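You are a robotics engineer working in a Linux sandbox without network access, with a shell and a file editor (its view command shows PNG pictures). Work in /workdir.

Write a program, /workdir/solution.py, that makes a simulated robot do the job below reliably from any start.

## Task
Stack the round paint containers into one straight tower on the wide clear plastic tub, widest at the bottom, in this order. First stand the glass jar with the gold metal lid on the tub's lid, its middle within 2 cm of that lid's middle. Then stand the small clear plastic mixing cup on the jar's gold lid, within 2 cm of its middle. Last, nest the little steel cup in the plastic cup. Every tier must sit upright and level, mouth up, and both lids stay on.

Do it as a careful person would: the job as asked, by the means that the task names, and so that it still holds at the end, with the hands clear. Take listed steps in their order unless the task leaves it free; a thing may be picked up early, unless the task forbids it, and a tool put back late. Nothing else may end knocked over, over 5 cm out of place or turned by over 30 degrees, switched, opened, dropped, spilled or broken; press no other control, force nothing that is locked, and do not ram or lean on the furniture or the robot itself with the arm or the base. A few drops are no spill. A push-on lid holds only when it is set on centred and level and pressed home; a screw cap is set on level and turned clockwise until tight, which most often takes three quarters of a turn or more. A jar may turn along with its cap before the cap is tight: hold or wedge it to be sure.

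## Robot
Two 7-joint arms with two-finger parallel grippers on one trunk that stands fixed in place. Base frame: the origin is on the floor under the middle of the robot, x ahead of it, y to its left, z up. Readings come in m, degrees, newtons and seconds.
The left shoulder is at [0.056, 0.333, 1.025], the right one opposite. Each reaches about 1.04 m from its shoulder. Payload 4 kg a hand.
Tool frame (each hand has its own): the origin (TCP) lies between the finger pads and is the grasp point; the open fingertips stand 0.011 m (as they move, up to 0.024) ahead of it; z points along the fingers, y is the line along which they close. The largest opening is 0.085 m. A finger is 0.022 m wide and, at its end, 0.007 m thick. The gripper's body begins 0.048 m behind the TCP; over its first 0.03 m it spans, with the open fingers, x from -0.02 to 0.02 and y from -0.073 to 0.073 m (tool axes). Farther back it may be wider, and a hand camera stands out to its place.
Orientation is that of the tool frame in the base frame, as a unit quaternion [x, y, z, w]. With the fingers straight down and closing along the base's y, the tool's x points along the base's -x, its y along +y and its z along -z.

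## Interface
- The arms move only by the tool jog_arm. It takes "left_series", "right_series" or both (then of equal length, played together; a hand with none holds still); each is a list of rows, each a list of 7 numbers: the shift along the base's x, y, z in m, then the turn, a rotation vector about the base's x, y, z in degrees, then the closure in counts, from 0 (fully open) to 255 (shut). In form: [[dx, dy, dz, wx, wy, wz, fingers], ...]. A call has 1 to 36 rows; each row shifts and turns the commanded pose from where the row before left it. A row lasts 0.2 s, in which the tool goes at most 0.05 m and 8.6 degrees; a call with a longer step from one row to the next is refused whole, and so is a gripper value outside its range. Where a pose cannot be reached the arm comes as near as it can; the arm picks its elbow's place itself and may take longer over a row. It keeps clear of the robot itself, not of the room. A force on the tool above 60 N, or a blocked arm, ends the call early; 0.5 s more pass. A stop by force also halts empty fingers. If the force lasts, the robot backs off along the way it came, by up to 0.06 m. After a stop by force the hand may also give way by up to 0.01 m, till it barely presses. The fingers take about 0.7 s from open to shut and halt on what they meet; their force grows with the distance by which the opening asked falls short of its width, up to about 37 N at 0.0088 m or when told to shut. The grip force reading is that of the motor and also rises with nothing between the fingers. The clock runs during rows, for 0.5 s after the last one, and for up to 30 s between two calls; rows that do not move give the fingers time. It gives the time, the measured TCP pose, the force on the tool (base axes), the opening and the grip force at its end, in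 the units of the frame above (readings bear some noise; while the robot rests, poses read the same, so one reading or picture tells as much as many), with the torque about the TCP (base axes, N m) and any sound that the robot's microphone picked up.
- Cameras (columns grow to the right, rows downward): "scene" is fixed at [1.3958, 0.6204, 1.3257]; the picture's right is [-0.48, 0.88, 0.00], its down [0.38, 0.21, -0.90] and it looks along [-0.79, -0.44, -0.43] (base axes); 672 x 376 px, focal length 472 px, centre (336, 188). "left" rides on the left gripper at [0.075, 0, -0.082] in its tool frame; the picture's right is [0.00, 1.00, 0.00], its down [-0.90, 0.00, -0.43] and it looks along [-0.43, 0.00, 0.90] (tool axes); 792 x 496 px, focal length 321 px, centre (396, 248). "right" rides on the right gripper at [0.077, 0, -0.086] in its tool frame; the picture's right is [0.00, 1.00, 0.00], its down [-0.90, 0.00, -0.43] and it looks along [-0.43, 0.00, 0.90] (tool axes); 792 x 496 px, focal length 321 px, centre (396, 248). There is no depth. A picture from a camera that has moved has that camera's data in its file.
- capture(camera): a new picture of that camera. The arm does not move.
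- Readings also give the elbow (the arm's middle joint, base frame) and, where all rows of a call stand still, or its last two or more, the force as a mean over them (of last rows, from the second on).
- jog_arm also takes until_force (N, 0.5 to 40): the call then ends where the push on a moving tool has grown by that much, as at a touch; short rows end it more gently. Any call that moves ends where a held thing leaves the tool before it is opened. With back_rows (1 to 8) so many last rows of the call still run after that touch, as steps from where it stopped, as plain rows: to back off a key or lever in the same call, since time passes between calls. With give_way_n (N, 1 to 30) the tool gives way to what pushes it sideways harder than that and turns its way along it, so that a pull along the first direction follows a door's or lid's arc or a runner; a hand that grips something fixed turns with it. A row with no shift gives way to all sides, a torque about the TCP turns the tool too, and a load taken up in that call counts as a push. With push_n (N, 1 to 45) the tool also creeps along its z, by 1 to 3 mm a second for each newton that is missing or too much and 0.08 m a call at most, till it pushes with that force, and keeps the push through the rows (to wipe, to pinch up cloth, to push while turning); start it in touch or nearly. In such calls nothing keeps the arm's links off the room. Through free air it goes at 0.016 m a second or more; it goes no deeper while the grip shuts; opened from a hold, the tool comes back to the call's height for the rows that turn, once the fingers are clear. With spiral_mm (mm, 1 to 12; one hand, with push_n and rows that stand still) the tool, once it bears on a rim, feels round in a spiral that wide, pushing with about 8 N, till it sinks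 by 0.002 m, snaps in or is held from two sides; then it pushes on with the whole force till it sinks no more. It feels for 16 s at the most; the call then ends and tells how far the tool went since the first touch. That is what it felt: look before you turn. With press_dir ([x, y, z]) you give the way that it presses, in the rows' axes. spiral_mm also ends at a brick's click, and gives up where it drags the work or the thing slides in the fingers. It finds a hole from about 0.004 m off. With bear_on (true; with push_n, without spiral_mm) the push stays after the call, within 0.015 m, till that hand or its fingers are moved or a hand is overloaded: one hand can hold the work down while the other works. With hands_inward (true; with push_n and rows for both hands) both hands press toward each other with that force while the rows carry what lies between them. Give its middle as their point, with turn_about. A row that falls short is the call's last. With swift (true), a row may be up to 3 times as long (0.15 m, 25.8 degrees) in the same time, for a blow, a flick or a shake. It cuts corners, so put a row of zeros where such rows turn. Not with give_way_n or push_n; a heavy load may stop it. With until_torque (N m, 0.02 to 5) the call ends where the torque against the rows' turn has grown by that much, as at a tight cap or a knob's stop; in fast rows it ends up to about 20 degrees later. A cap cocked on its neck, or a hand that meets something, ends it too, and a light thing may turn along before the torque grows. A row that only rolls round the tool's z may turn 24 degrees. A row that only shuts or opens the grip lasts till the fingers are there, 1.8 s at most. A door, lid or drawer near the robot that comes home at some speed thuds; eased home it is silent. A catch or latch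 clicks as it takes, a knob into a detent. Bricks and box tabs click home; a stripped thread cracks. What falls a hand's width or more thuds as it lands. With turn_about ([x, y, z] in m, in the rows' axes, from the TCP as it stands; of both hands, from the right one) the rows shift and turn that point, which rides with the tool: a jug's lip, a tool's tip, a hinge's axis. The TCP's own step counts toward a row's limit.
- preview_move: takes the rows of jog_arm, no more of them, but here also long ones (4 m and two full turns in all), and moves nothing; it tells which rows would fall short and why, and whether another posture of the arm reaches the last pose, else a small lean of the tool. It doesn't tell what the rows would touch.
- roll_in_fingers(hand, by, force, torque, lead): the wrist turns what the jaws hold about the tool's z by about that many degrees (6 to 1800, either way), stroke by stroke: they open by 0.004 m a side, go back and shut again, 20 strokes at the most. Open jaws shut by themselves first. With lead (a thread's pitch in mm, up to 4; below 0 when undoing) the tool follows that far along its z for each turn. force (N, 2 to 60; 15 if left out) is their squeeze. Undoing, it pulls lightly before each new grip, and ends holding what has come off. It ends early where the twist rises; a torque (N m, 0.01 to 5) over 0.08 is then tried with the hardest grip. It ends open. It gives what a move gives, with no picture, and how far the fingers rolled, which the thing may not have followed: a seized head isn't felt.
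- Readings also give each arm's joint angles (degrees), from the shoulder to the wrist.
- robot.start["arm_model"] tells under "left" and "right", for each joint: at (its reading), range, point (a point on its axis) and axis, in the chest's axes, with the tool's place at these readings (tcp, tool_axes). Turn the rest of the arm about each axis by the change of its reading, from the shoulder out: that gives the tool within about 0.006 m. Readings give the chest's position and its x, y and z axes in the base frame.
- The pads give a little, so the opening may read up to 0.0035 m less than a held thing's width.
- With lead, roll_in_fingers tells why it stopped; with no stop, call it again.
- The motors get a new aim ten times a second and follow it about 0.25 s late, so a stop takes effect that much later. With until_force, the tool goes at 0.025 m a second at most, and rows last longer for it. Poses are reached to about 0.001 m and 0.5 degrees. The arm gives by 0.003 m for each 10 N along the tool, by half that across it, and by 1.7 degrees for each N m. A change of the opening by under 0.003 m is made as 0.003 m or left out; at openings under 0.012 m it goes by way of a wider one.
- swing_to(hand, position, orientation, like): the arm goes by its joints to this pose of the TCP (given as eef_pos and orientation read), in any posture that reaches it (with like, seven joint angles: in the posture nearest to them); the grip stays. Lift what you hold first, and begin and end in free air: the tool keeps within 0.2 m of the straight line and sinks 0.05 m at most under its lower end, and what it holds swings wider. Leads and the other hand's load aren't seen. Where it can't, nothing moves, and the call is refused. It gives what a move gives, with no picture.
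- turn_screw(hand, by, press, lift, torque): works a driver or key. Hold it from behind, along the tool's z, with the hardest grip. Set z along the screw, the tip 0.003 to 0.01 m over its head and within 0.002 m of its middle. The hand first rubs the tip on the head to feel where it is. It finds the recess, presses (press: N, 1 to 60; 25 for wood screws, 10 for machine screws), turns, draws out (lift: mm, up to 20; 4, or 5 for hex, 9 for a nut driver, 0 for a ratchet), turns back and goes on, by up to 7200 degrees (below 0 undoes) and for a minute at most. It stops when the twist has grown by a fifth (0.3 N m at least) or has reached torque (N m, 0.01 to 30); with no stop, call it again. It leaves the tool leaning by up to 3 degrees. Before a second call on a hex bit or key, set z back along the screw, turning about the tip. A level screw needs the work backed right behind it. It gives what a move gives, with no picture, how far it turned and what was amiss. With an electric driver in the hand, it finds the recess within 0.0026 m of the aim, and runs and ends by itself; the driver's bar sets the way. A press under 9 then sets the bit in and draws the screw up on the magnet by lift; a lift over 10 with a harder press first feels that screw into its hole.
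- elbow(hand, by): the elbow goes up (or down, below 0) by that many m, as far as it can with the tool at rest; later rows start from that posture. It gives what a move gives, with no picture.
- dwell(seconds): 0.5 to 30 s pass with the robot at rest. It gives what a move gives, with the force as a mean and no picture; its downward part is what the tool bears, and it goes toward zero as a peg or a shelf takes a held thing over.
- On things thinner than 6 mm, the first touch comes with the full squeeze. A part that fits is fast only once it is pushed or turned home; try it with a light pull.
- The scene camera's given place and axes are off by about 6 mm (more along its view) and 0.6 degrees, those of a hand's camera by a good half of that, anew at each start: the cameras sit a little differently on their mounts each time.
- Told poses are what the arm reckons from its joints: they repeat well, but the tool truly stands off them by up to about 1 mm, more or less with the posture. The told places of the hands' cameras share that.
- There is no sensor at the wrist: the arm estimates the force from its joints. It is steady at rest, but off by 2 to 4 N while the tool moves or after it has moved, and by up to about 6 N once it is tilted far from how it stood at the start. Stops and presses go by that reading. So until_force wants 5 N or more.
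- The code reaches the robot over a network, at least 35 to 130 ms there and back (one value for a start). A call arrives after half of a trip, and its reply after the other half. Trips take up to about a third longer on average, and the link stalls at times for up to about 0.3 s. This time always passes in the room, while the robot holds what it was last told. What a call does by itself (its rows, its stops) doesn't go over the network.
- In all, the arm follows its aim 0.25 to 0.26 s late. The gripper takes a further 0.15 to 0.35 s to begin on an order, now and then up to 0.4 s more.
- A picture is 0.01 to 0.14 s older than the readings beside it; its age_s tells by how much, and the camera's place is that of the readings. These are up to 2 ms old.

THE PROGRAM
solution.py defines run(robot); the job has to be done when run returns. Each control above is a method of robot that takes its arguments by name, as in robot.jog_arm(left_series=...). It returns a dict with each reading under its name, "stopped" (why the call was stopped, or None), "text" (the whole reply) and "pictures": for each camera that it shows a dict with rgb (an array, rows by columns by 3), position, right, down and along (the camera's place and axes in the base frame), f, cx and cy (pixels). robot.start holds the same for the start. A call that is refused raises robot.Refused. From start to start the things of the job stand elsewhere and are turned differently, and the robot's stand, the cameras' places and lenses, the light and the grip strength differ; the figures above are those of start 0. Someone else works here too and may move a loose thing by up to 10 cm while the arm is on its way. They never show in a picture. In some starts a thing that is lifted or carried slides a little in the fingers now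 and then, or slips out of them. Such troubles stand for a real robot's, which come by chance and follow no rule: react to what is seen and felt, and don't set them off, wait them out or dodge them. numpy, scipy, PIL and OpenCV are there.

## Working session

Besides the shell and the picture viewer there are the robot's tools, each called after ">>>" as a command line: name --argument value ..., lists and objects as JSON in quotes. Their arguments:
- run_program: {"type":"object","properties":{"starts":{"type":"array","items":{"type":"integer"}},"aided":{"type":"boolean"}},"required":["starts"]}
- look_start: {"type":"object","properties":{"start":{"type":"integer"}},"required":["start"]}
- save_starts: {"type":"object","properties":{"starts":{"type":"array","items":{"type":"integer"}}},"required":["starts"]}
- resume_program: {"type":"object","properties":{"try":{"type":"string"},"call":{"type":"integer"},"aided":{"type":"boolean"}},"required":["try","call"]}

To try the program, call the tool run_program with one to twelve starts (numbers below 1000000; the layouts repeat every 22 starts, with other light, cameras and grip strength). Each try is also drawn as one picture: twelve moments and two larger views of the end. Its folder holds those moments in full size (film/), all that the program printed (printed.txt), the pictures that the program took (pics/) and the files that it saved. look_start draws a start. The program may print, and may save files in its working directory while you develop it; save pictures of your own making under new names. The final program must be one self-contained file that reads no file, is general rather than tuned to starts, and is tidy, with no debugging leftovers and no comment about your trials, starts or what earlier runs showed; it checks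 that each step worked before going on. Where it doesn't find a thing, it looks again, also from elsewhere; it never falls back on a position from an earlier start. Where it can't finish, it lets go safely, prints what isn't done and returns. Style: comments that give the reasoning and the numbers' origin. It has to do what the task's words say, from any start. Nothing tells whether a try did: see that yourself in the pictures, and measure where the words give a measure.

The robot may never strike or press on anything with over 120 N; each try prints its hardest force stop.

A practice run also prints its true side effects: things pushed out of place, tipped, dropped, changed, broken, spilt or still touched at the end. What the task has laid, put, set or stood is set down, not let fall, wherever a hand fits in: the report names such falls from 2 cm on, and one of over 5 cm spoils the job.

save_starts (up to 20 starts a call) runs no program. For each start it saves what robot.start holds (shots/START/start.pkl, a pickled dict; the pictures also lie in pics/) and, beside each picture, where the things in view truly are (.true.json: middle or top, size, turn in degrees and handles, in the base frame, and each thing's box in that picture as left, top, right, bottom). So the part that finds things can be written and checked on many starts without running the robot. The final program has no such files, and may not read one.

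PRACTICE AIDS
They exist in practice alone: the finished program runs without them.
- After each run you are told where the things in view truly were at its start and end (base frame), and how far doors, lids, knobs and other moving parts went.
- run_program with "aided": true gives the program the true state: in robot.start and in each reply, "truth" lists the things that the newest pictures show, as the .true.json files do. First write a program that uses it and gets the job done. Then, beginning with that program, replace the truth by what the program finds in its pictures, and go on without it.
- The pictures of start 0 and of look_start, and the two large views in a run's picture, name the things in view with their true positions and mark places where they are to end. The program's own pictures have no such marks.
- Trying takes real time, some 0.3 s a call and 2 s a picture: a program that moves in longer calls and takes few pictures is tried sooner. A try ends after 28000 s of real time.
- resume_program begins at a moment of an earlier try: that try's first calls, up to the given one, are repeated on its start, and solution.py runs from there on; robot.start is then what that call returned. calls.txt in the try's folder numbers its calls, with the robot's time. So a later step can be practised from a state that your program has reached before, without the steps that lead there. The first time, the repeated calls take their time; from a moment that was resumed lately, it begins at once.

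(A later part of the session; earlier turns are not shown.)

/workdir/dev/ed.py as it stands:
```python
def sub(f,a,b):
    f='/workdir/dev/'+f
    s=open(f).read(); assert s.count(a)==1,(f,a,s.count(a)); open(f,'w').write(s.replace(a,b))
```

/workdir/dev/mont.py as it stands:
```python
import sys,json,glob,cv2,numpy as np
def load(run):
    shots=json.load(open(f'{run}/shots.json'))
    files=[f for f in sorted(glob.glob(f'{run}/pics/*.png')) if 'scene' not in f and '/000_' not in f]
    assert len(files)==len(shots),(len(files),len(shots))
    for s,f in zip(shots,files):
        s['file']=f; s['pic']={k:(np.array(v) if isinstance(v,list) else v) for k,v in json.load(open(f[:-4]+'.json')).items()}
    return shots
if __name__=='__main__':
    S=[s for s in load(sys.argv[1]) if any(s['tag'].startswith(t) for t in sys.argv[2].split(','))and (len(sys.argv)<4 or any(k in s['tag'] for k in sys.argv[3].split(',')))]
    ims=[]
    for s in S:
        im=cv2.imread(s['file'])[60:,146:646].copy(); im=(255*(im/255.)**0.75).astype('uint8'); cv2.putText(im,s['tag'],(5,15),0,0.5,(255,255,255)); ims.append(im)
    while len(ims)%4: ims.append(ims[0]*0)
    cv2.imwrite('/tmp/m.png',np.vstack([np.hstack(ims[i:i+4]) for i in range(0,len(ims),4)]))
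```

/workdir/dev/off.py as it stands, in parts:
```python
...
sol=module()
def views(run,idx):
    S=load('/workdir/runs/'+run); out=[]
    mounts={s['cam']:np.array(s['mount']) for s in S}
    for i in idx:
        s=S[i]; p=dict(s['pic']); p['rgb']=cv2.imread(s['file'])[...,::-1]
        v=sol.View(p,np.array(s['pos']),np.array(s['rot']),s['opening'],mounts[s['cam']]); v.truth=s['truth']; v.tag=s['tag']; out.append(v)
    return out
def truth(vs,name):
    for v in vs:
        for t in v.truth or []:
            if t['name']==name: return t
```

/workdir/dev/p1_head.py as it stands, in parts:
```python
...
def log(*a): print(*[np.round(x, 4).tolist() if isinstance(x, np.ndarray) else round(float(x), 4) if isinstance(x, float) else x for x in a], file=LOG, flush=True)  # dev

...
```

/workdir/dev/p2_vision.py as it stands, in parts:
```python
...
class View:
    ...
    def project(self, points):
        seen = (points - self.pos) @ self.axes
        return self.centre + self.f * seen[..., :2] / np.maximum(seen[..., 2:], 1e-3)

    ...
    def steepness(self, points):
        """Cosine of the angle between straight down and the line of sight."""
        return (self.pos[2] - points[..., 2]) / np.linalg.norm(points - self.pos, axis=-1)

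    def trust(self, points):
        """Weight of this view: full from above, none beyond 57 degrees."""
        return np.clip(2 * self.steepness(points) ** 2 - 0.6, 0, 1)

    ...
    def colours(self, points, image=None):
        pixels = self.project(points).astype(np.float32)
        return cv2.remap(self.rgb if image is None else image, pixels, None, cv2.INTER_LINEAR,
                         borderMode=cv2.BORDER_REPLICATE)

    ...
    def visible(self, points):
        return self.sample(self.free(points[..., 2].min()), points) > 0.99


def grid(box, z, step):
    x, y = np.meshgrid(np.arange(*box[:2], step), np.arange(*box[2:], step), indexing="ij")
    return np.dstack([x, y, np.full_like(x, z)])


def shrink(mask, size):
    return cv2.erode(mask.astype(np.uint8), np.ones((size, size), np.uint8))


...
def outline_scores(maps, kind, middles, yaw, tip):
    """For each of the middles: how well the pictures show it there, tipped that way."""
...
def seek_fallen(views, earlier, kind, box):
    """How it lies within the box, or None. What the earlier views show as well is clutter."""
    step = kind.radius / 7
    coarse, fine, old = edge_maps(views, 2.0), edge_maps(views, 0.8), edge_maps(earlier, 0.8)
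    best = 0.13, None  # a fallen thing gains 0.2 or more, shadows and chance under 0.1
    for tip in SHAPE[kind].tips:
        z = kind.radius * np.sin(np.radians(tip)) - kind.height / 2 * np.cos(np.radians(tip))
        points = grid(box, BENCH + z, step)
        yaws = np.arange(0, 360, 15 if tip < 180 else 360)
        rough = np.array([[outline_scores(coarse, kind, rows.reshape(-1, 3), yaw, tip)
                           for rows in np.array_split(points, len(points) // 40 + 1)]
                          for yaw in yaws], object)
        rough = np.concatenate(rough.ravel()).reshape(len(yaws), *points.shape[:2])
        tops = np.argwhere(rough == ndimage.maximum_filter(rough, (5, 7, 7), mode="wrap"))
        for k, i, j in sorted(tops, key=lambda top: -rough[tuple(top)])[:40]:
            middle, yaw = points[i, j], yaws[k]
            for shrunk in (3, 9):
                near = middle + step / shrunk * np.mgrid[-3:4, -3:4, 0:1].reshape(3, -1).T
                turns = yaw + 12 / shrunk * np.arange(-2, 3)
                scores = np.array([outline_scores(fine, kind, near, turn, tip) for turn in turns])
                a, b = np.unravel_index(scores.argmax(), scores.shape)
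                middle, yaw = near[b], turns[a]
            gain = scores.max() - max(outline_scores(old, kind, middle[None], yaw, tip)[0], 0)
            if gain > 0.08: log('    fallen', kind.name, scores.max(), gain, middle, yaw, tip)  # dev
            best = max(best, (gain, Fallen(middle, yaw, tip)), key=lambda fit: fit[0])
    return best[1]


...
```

```bash
cd /workdir; cat dev/build.sh dev/off.py dev/t_fallen.py dev/x_topple.py dev/ed.py; ls dev runs
```

```text
cd /workdir; cat dev/p[0-9]*.py > dev/full.py
if [ "$1" = final ]; then grep -v '  # dev$' dev/full.py > solution.py; else cp dev/full.py solution.py; fi
python3 -c "import ast;ast.parse(open('solution.py').read())"; wc -l solution.py
"""offline access to the built program and to saved views"""
import sys,os,types,numpy as np,cv2
sys.path.insert(0,'/workdir/dev')
from mont import load
def module():
    src=''.join(open(f'/workdir/dev/{f}').read() for f in sorted(os.listdir('/workdir/dev')) if f[0]=='p' and f[1].isdigit() and f.endswith('.py'))
    src='\n'.join(l for l in src.split('\n') if not l.endswith('  # dev') or ('log(' in l and 'fallen' in l))
    m=types.ModuleType('sol'); m.FOUND=[]; m.log=lambda *a: m.FOUND.append(a); exec(compile(src,'sol','exec'),m.__dict__); return m
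sol=module()
def views(run,idx):
    S=load('/workdir/runs/'+run); out=[]
    mounts={s['cam']:np.array(s['mount']) for s in S}
    for i in idx:
        s=S[i]; p=dict(s['pic']); p['rgb']=cv2.imread(s['file'])[...,::-1]
        v=sol.View(p,np.array(s['pos']),np.array(s['rot']),s['opening'],mounts[s['cam']]); v.truth=s['truth']; v.tag=s['tag']; out.append(v)
    return out
def truth(vs,name):
    for v in vs:
        for t in v.truth or []:
            if t['name']==name: return t
from off import *
import time
JAR,CUP,STEEL=sol.JAR,sol.CUP,sol.STEEL
NAME={JAR:'waste paint jar',CUP:'plastic mixing cup',STEEL:'small steel mixing cup'}
for run in sys.argv[2:]:
    n=len(load('/workdir/runs/'+run)); vs=views(run,range(n-8,n)); old=views(run,range(8))
    for kind in eval(sys.argv[1]):
        T=truth(vs,NAME[kind])
        if not T or T['centre'][2]<0.7: continue
        t0=time.time(); sol.FOUND.clear()
        r=sol.seek_fallen(vs,old,kind,sol.around(np.add(T['centre'],(0.05,0.03,0)),0.3))
        up=[(round(s,2),np.round((m-T['centre'])[:2]*1000).astype(int).tolist()) for s,m in sol.rim_peaks(vs,kind,sol.AREA,sol.BENCH+kind.height,0.0015,0.25)[:8] if sol.colour_fits(vs,kind,m)]
        print(run,kind.name,T['tilt'],f'{time.time()-t0:.0f}s',' | '.join(f"{s:.2f} g{g:.2f} {np.round((m-T['centre'])[:2]*1000).astype(int)} {y:.0f} {t}" for _,_,s,g,m,y,t in sorted(sol.FOUND,key=lambda f:-f[3])[:4]),'UP',[(float(a),b) for a,b in up],flush=True)

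def run(robot):
    job = Job(robot); job.prepare()
    rng = np.random.default_rng(int(job.rim[JAR][0] * 1e6) % 100000 + SEED)
    for kind in (STEEL, CUP, JAR):
        try:
            arm, tilt = job.take(kind)
        except Setback as e:
            print(e); job.load = None; job.recover(); continue
        held = job.load[2]; rim = job.rim[kind].copy(); tool = arm.aim[1]
        if kind is JAR:
            for _ in range(200):
                yaw = np.degrees(np.arctan2(*(rim - arm.shoulder)[1::-1])) + rng.uniform(-90, 90)
                t2 = tool_axes(yaw, tilt + (48 if rng.random() < .5 and tilt <= 30 else -48))
                axis = t2 @ tool.T @ UP
                r2 = np.array([*rim[:2], BENCH + 0.004 + 0.103 * axis[2] + 0.036 * np.hypot(*axis[:2])])
                p = r2 - t2 @ held
                if 0.33 < arm.stretch(p, t2) < 0.70 and arm.stretch(p + 0.1 * UP, t2) < 0.72: break
            arm.move(arm.aim[0] + 0.07 * UP); arm.move(p + 0.1 * UP, t2); arm.move(p, step=0.015)
            arm.open_to(0.085); job.load = None
            arm.move(p - 0.05 * t2[:, 2] + 0.02 * UP, step=0.015)
        else:
            arm.move(arm.raised(arm.aim[0], tool, arm.aim[0][2] + rng.uniform(0.04, 0.15)))
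            v = rng.normal(size=3) * (0.006, 0.006, 0.01); w = rng.normal(size=3) * 3.5
            w *= min(1, 8 / np.linalg.norm(w))
            arm.jog([[*v, *w, arm.closure]] + [[*v, *w, 60]] * 4); arm.closure = 60; arm.aim = arm.pos, arm.tool; job.load = None
        job.withdraw(arm); arm.open_to(0.085)
    job.survey()
    print([(t['name'][:7], t['tilt']) for t in robot.capture(camera='scene').get('truth') or [] if 'mixing' in t['name'] or 'paint jar' in t['name']])
SEED = 0
def sub(f,a,b):
    f='/workdir/dev/'+f
    s=open(f).read(); assert s.count(a)==1,(f,a,s.count(a)); open(f,'w').write(s.replace(a,b))
dev:
aided1.py
aided2.py
base1.py
build.sh
crops.py
crops2.py
data.py
ed.py
exp.sh
exp_t.py
full.py
held.py
lying.py
m2.py
mont.py
off.py
p1_head.py
p2_vision.py
p3_motion.py
p4_job.py
slides.py
t_fallen.py
t_lying.py
vis.py
x_topple.py

runs:
003_start0
004_start0
004_start1
004_start10
004_start2
004_start3
004_start4
004_start5
004_start6
004_start7
004_start8
004_start9
005_start2
006_start2
007_start22
007_start23
007_start25
007_start26
007_start27
007_start30
007_start32
007_start41
008_start24
008_start28
008_start29
008_start31
009_start22
009_start23
009_start26
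009_start30
009_start32
009_start41
010_start31
011_start31
012_start29
013_start24
014_start24
015_start24
016_start24
017_start25
017_start26
017_start33
017_start34
017_start35
017_start36
017_start37
017_start38
017_start39
017_start40
017_start42
017_start43
018_start44
018_start46
018_start47
018_start49
018_start53
018_start57
019_start66
019_start67
019_start68
019_start69
019_start70
019_start71
019_start72
019_start73
019_start74
019_start75
019_start76
```

```bash
cd /workdir/dev; python3 - <<'E'
from ed import sub
sub('p2_vision.py','''        rough = np.array([[outline_scores(coarse, kind, rows.reshape(-1, 3), yaw, tip)
                           for rows in np.array_split(points, len(points) // 40 + 1)]
                          for yaw in yaws], object)
        rough = np.concatenate(rough.ravel()).reshape(len(yaws), *points.shape[:2])
''','''        parts = np.array_split(points.reshape(-1, 3), points.size // 30000 + 1)  # remap's limit
        rough = np.concatenate([outline_scores(coarse, kind, part, yaw, tip)
                                for yaw in yaws for part in parts]).reshape(-1, *points.shape[:2])
''')
E
time python3 t_fallen.py "[JAR]" 018_start44 018_start46 018_start47 018_start49 018_start53 018_start57 017_start26
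```

```text
018_start44 jar 90 38s 0.29 g0.29 [-2  1] 161 90 | 0.22 g0.22 [ 7 -3] 342 90 | 0.11 g0.11 [21 10] -5 180 | 0.12 g0.10 [-15 -73] -1 180 UP []
018_start46 jar 90 28s 0.30 g0.25 [-1  1] 124 90 | 0.15 g0.15 [-41  -8] -4 180 | 0.16 g0.13 [-1  4] 307 90 | 0.13 g0.10 [-27 -20] 207 90 UP [(0.3, [-371, 134])]
018_start47 jar 90 32s 0.26 g0.25 [-2 -1] 230 90 | 0.20 g0.19 [3 5] 50 90 | 0.13 g0.10 [ 12 -29] 0 180 | 0.10 g0.10 [-17 -36] 289 90 UP []
018_start49 jar 90 20s 0.26 g0.26 [0 2] 97 90 | 0.16 g0.16 [26  3] 90 90 | 0.13 g0.13 [18 -8] 188 90 | 0.13 g0.13 [ 1 -7] 277 90 UP [(0.26, [-102, 282])]
018_start53 jar 90 27s 0.23 g0.19 [-1  1] 168 90 | 0.18 g0.15 [ 8 -2] 346 90 | 0.13 g0.13 [-24   0] -1 180 | 0.14 g0.13 [  4 -27] -4 90 UP []
018_start57 jar 90 20s 0.30 g0.27 [2 0] 352 90 | 0.23 g0.21 [-8  1] 173 90 | 0.13 g0.13 [ -9 -10] 83 90 | 0.13 g0.13 [-16  -3] -5 180 UP []
017_start26 jar 90 20s 0.29 g0.29 [-1  3] 105 90 | 0.21 g0.20 [ 3 -7] 288 90 | 0.14 g0.13 [ 215 -149] 267 90 | 0.10 g0.10 [-15  -7] 25 90 UP []
real	3m9.356s
user	3m4.434s
sys	0m5.568s
```

```bash
cd /workdir/dev; (python3 t_fallen.py "[CUP]" 018_start44 018_start46 018_start47 018_start49 018_start53 018_start57 > /tmp/a.txt 2>&1 &) ; timeout 560 python3 t_fallen.py "[STEEL]" 018_start46 018_start47 018_start49 018_start53 ; cat /tmp/a.txt
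```

```text
018_start46 steel cup 180 40s 0.55 g0.55 [-1  0] 11 180 | 0.21 g0.21 [-4  5] 289 74 | 0.19 g0.19 [ 3 -5] 110 74 | 0.18 g0.13 [-119 -252] 1 180 UP [(0.31, [0, -3]), (0.26, [-264, -312])]
018_start47 steel cup 180 35s 0.55 g0.55 [-1  0] -7 180 | 0.27 g0.27 [-7  2] 299 74 | 0.24 g0.24 [104 -37] 90 74 | 0.23 g0.21 [ 87 -36] 11 180 UP [(0.26, [2, -8])]
018_start49 steel cup 73 33s 0.30 g0.30 [-3  0] -11 180 | 0.20 g0.15 [12 11] 200 74 UP []
018_start53 steel cup 74 28s 0.25 g0.22 [-2  0] 179 74 | 0.19 g0.19 [-3 -2] 123 74 | 0.32 g0.16 [-5  3] -8 180 | 0.19 g0.13 [-8  6] 274 74 UP [(0.25, [-10, -2])]
018_start44 plastic cup 82 30s 0.23 g0.23 [-2 -3] 4 82 | 0.21 g0.19 [ 1 -6] -5 180 | 0.15 g0.15 [-10  -4] 192 82 | 0.13 g0.13 [-4 -7] 80 82 UP [(0.35, [-5, -15])]
018_start46 plastic cup 0 38s 0.21 g0.20 [  5 324] -11 180 | 0.20 g0.17 [2 7] 1 180 | 0.15 g0.15 [ 185 -250] 124 82 | 0.15 g0.15 [  5 326] 0 82 UP [(0.44, [1, -2])]
018_start47 plastic cup 82 39s 0.25 g0.25 [-96  32] -11 180 | 0.24 g0.24 [-2 -1] 153 82 | 0.17 g0.17 [-98  30] 169 82 | 0.15 g0.15 [-96  25] 259 82 UP []
```

```bash
cd /workdir/dev; cat /tmp/a.txt | tail -3; cat > /tmp/c.py <<'E'
import sys; sys.path.insert(0,'/workdir/dev')
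from off import *
tiles=[]
for run in '018_start44 018_start46 018_start47 018_start49 018_start53 018_start57 017_start26'.split():
    n=len(load('/workdir/runs/'+run)); vs=views(run,range(n-8,n))
    T=truth(vs,'waste paint jar'); c=np.array(T['centre'])
    vs=sorted([v for v in vs if v.visible(c[None,None])[0,0]],key=lambda v:-v.steepness(c))[:3]
    row=[]
    for v in vs:
        u=v.project(c); M=np.array([[2.5,0,140-2.5*u[0]],[0,2.5,140-2.5*u[1]]])
        row.append(cv2.warpAffine(v.rgb,M,(280,280),flags=cv2.INTER_CUBIC))
    while len(row)<3: row.append(np.zeros((280,280,3),np.float32))
    tiles.append(np.vstack(row)); print(run,c)
cv2.imwrite('/tmp/m.png',np.hstack(tiles)[...,::-1].clip(0,255).astype(np.uint8))
import json,glob
P=[]
for s in range(22):
    f=glob.glob(f'/workdir/shots/{s}/pics/*scene*.true.json')[0]
    J=json.load(open(f)); J=J if isinstance(J,list) else J.get('things',J)
    d={t['name']:t.get('centre') or t.get('top') for t in J}
    print(s,*[np.round(d.get(k,[0,0])[:2],2) for k in d if k in('waste paint jar','plastic mixing cup','small steel mixing cup') or 'tub' in k and 'lid' not in k])
E
python3 /tmp/c.py
```

```text
018_start47 plastic cup 82 39s 0.25 g0.25 [-96  32] -11 180 | 0.24 g0.24 [-2 -1] 153 82 | 0.17 g0.17 [-98  30] 169 82 | 0.15 g0.15 [-96  25] 259 82 UP []
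018_start49 plastic cup 180 37s 0.27 g0.27 [ 2 -1] 11 180 | 0.13 g0.13 [-7 -3] 241 82 | 0.12 g0.12 [295 206] 72 82 | 0.12 g0.12 [-1  4] 310 82 UP []
018_start57 plastic cup 82 36s 0.22 g0.21 [-1 -5] 345 82 | 0.21 g0.20 [-64 -40] -9 180 | 0.17 g0.15 [ 2 -1] 0 180 | 0.14 g0.14 [-61 -44] 61 82 UP []
018_start44 [0.625 0.07  0.836]
018_start46 [ 0.82  -0.372  0.836]
018_start47 [ 0.811 -0.236  0.836]
018_start49 [ 0.465 -0.316  0.836]
018_start53 [ 0.769 -0.247  0.836]
018_start57 [ 0.686 -0.306  0.836]
017_start26 [ 0.696 -0.097  0.836]
0 [0.62 0.07] [0.61 0.45] [1.   0.21]
1 [ 0.65 -0.16] [0.82 0.07] [ 0.83 -0.03] [0.63 0.09]
2 [ 0.81 -0.36] [ 0.58 -0.1 ] [0.63 0.11]
3 [ 0.81 -0.24] [0.6 0.1] [ 0.68 -0.1 ]
4 [ 0.72 -0.18] [0.72 0.22] [0.94 0.12] [0.62 0.09]
5 [ 0.46 -0.31] [0.57 0.07] [0.85 0.18] [ 0.52 -0.05]
6 [ 0.75 -0.11] [0.72 0.28] [0.79 0.18] [0.74 0.03]
7 [ 0.68 -0.24] [0.78 0.49] [0.71 0.33] [0.71 0.18]
8 [ 0.47 -0.06] [0.66 0.28] [0.84 0.19] [0.52 0.05]
9 [ 0.77 -0.25] [0.53 0.35] [0.56 0.14]
10 [ 0.7  -0.39] [0.77 0.29] [ 0.94 -0.25] [ 0.71 -0.01]
11 [ 0.69 -0.1 ] [0.73 0.11] [0.72 0.23] [0.55 0.  ]
12 [0.78 0.11] [0.56 0.31] [0.76 0.25] [0.65 0.05]
13 [ 0.69 -0.3 ] [0.57 0.29] [0.64 0.04]
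14 [ 0.73 -0.19] [0.69 0.19] [ 0.9  -0.02] [ 0.58 -0.09]
15 [ 0.72 -0.35] [0.46 0.01] [ 0.77 -0.05] [0.63 0.09]
16 [ 0.8 -0.2] [0.62 0.31] [0.87 0.34]
17 [ 0.65 -0.25] [0.56 0.  ] [0.69 0.16] [ 0.64 -0.1 ]
18 [ 0.63 -0.37] [0.55 0.16] [0.9  0.05] [0.59 0.02]
19 [ 0.73 -0.5 ] [0.8 0. ] [ 0.77 -0.16]
20 [ 0.56 -0.27] [0.78 0.17] [0.82 0.03] [0.55 0.05]
21 [ 0.71 -0.26] [0.55 0.26] [0.75 0.24]
```

View /tmp/m.png

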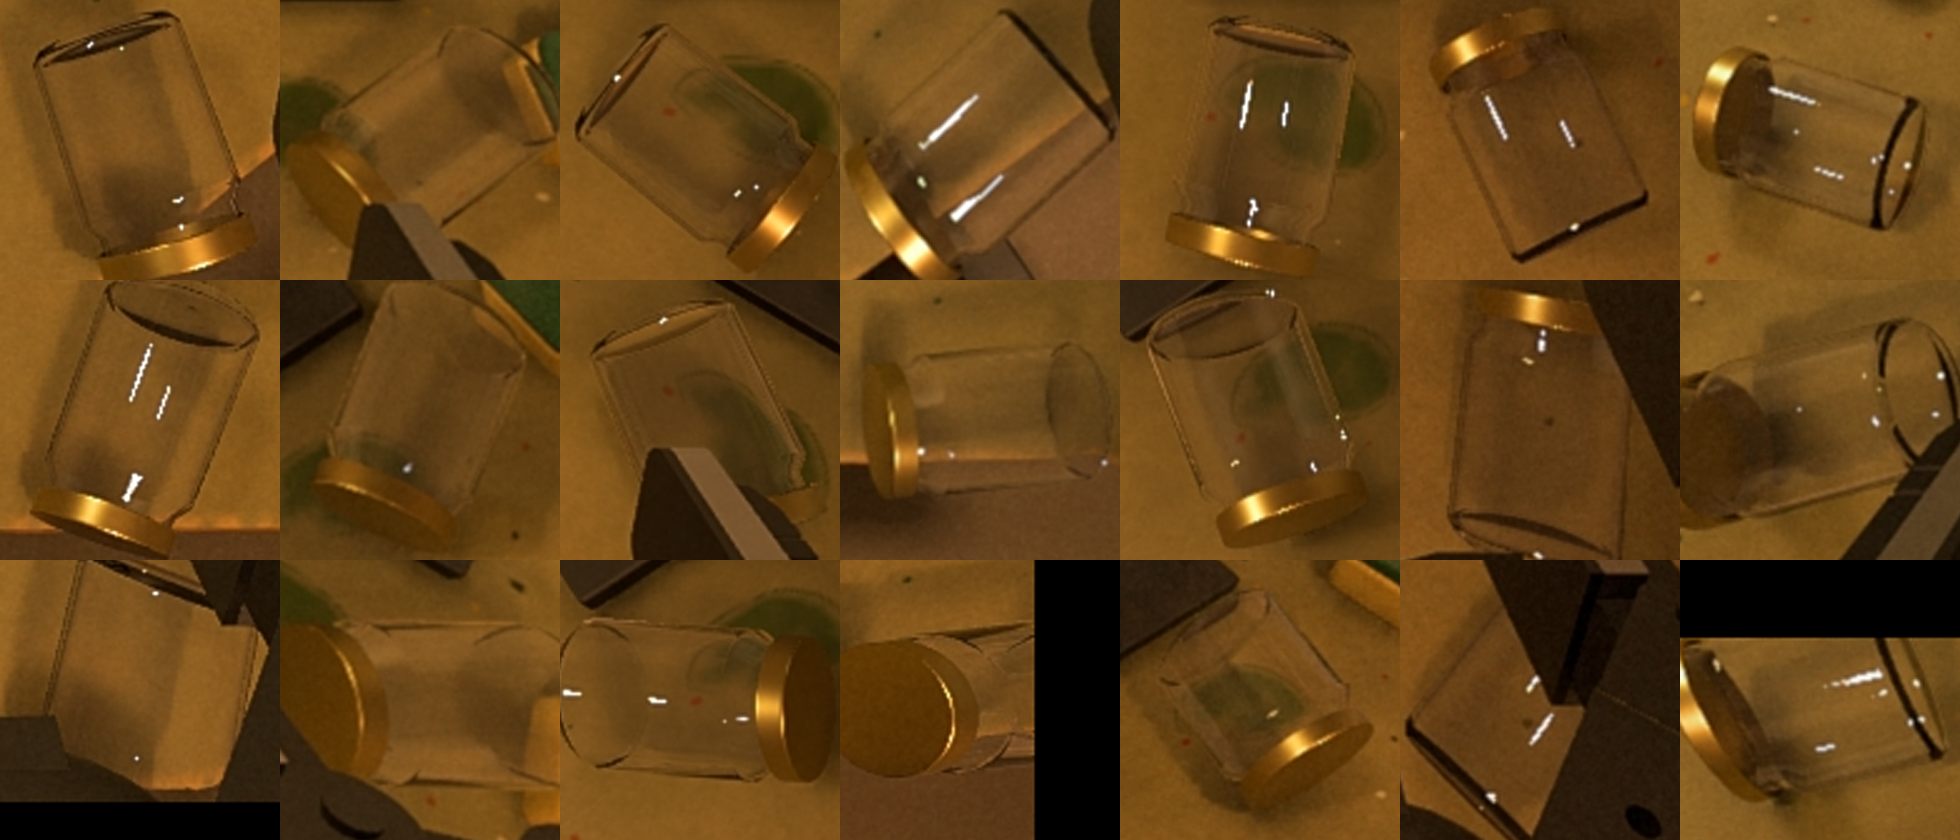

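```bash
cd /workdir; grep -h PLAN runs/01[79]*/log.txt | awk '{print $2, $(NF-1)}' | sort | uniq -c | sort -k2,2 -k3,3n | tr '\n' ';'; cat > solution.py <<'E'
def run(robot):
    for rows in ([[0.1,0,0,0,0,0,0],[0,0,0,0,0,60,0]], [[0.1,0,0,0,0,0,0],[0.6,0,0,0,0,0,0],[-0.6,0,0,0,0,0,0]], [[0,0,0,0,0,-170,0],[0,0,0,0,0,170,0],[0,0,0,0,0,170,0]]):
        r = robot.preview_move(left_series=rows)
        print({k: v for k, v in r.items() if not k.startswith(('left','right','chest','truth'))})
    print(list(r))
    print({k:[j['range'] for j in v['joints']] if 'joints' in v else v for k,v in robot.start['arm_model'].items() if k=='left'})
E
```

```text
     72 jar 10;      1 jar 25;     18 jar 30;      3 jar 40;      1 jar 45;      1 plastic 20;     20 plastic 30;      2 plastic 35;     12 steel 30;      5 steel 35;      2 steel 40;      3 steel 45;      1 steel 50;      1 steel 55;
```

>>> run_program --starts '[0]' --aided true

```text
start 0: the program ran to its end; ended at 0 s after 3 calls; force stops 0; side effects: none; picture: runs/020_start0/film.png
truly, at the start (base frame, m): waste paint jar middle [0.616, 0.068, 0.85], turned -111.0 degrees; rinsing tub's lid middle [0.764, 0.06, 0.887], turned -65.0 degrees; plastic mixing cup middle [0.606, 0.447, 0.821], turned 132.0 degrees; waste jar's lid middle [0.616, 0.068, 0.897], turned -111.0 degrees; small steel mixing cup middle [1.001, 0.207, 0.81], turned 122.0 degrees
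truly, at the end (base frame, m): waste paint jar middle [0.616, 0.068, 0.85], turned -111.0 degrees; rinsing tub's lid middle [0.764, 0.06, 0.887], turned -65.0 degrees; plastic mixing cup middle [0.606, 0.447, 0.821], turned 132.0 degrees; waste jar's lid middle [0.616, 0.068, 0.897], turned -111.0 degrees; small steel mixing cup middle [1.001, 0.207, 0.81], turned 122.0 degrees
{'stopped': None, 'text': 'every row is in reach', 'every row is in reach': '', 'pictures': {}}
{'stopped': None, 'text': 'left hand would fall short: row 2, 3 (row 2: joint 6 at its end (1 is at the shoulder); short by 0.433 m and 0.0 degrees; another posture of the arm reaches the last pose)', 'pictures': {}}
{'stopped': None, 'text': 'left hand would fall short: row 1, 2 (row 1: joint 6, 7 at its end (1 is at the shoulder); short by 0.002 m and 100.0 degrees; another posture of the arm reaches the last pose)', 'pictures': {}}
['stopped', 'text', 'left hand would fall short', 'truth', 'pictures']
{'left': {'at': [-51.69, 27.55, -100.33, 86.2, 27.38, 98.1, 134.22], 'range': [[-175.0, 175.0], [-126.0, 126.0], [-175.0, 175.0], [2.0, 145.0], [-175.0, 175.0], [-117.0, 117.0], [-175.0, 175.0]], 'point': [[0.06, 0.33, -0.1284], [0.0558, 0.3333, 0.0], [0.1111, 0.4136, 0.1865], [0.1671, 0.4863, 0.3759], [0.3067, 0.3349, 0.4083], [0.3798, 0.2597, 0.4233], [0.3798, 0.2595, 0.2559]], 'axis': [[0.0, 0.0, -1.0], [-0.7847, 0.6199, 0.0], [0.2867, 0.3629, 0.8866], [0.6814, 0.5733, -0.455], [0.6909, -0.7089, 0.1415], [0.7161, 0.698, 0.0003], [0.0006, -0.0003, -1.0]], 'slides': [False, False, False, False, False, False, False], 'tcp': [0.3799, 0.2595, 0.1138], 'tool_axes': [[-1.0, -0.0009, -0.0006], [-0.0009, 1.0, -0.0003], [0.0006, -0.0003, -1.0]]}}
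```

```bash
cd /workdir/dev; cat > t_bare.py <<'E'
from off import *
from scipy import ndimage
tiles=[]
for run in sys.argv[1:]:
    vs=views(run,range(8))
    step=0.004; P=sol.grid(sol.AREA,sol.BENCH,step)
    total=np.zeros(P.shape[:2]+(3,)); weight=np.zeros(P.shape[:2]); busy=np.zeros(P.shape[:2])
    for v in vs:
        col=v.colours(P,cv2.GaussianBlur(v.rgb,(0,0),1.5))
        w=sol.shrink(v.visible(P),7)*v.trust(P)
        lg=cv2.GaussianBlur(np.log(col+25),(0,0),0.8)
        g=np.linalg.norm(np.gradient(lg,axis=(0,1)),axis=(0,3))
        busy+=w*g; weight+=w; total+=w[...,None]*col
    img=total/(weight[...,None]+1e-6); busy/=weight+1e-6
    print(run,np.percentile(busy[weight>0.2],[25,50,75]).round(4))
    ok=(weight>0.2)&(busy<0.03)
    room=ndimage.distance_transform_edt(np.pad(ok,1))[1:-1,1:-1]*step
    out=img.copy()*1.3; out[~ok]=out[~ok]*0.5+(100,0,0); out[room>0.05]=(0,200,0); out[room>0.065]=(0,0,255)
    tiles.append(np.hstack([img[::-1,::-1]*1.3,out[::-1,::-1]]))
rows=[np.hstack(tiles[i:i+2]) for i in range(0,len(tiles),2)]
cv2.imwrite('/tmp/m.png',np.vstack(rows)[...,::-1].clip(0,255).astype(np.uint8))
E
python3 t_bare.py 019_start66 019_start67 019_start68 019_start69 019_start70 019_start71 019_start72 019_start73 019_start74 019_start75 019_start76 018_start57
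```

```text
019_start66 [0.0106 0.0212 0.0597]
019_start67 [0.0107 0.024  0.0804]
019_start68 [0.0103 0.0226 0.0729]
019_start69 [0.0102 0.0223 0.0695]
019_start70 [0.0105 0.0231 0.0688]
019_start71 [0.0115 0.0285 0.0978]
019_start72 [0.0117 0.0242 0.0744]
019_start73 [0.0119 0.0227 0.0599]
019_start74 [0.0115 0.028  0.1002]
019_start75 [0.0117 0.025  0.0843]
019_start76 [0.0119 0.0207 0.0562]
018_start57 [0.0123 0.0237 0.0671]
```

View /tmp/m.png

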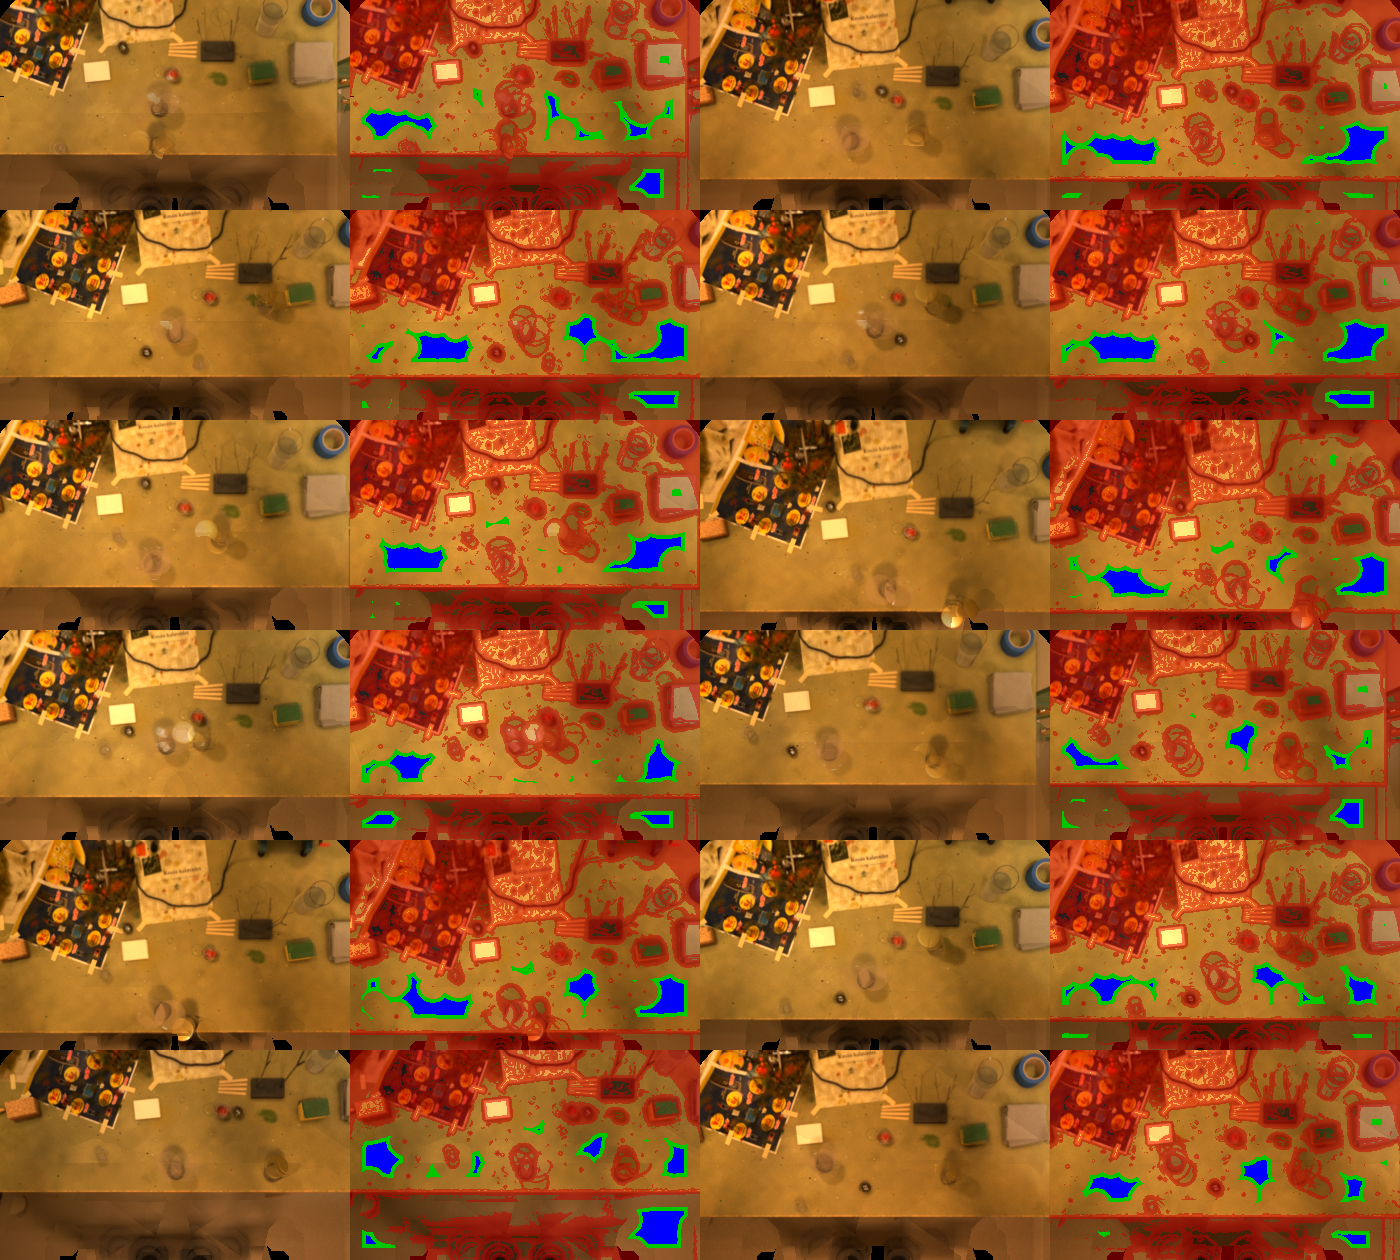

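```bash
cd /workdir; python3 - <<'E'
import glob,re,collections
D=collections.defaultdict(list)
for f in glob.glob('runs/01[79]*/log.txt'):
    last=None
    for l in open(f):
        m=re.match(r'\s+peak (.*) (0\.\d+) \[',l)
        if m: last=m.groups()
        if l.startswith('LOCATE') and 'None' not in l and last: D[last[0]].append(round(float(last[1]),2)); last=None
for k,v in D.items(): print(k,sorted(v))
D=collections.defaultdict(list)
for f in glob.glob('runs/01[79]*/log.txt'):
    for l in open(f):
        m=re.match(r'\s+rim (.*) (0\.\d+) \[',l)
        if m: D[m.group(1)].append(round(float(m.group(2)),2))
import numpy as np
for k,v in D.items(): print(k,len(v),np.percentile(v,[0,2,5,10,25,50,75]).round(2))
E
```

```text
tub [0.56, 0.56, 0.57, 0.58, 0.58, 0.58, 0.59, 0.59, 0.59, 0.6, 0.6, 0.6, 0.61, 0.61, 0.61, 0.61, 0.62, 0.62, 0.63, 0.64, 0.64, 0.65, 0.65]
jar [0.48, 0.48, 0.49, 0.49, 0.5, 0.5, 0.52, 0.52, 0.54, 0.54, 0.55, 0.55, 0.55, 0.56, 0.57, 0.58, 0.58, 0.58, 0.58, 0.58, 0.58, 0.6, 0.61, 0.62]
plastic cup [0.36, 0.37, 0.38, 0.39, 0.4, 0.4, 0.4, 0.4, 0.41, 0.41, 0.41, 0.41, 0.42, 0.42, 0.42, 0.43, 0.43, 0.44, 0.45, 0.46, 0.46, 0.47, 0.47]
steel cup [0.41, 0.45, 0.46, 0.46, 0.49, 0.49, 0.49, 0.49, 0.49, 0.49, 0.5, 0.51, 0.51, 0.51, 0.52, 0.54, 0.55, 0.55, 0.55, 0.56, 0.57, 0.58, 0.59]
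paint pot [0.47, 0.48, 0.49, 0.5, 0.5, 0.5, 0.5, 0.51, 0.51, 0.51, 0.52, 0.52, 0.52, 0.52, 0.52, 0.53, 0.53, 0.53, 0.53, 0.54, 0.54, 0.54, 0.56]
jar 366 [0.24 0.26 0.27 0.29 0.44 0.53 0.59]
tub 21 [0.51 0.51 0.51 0.54 0.57 0.6  0.64]
plastic cup 163 [0.42 0.45 0.46 0.49 0.51 0.59 0.63]
steel cup 124 [0.4  0.41 0.44 0.47 0.52 0.55 0.59]
```

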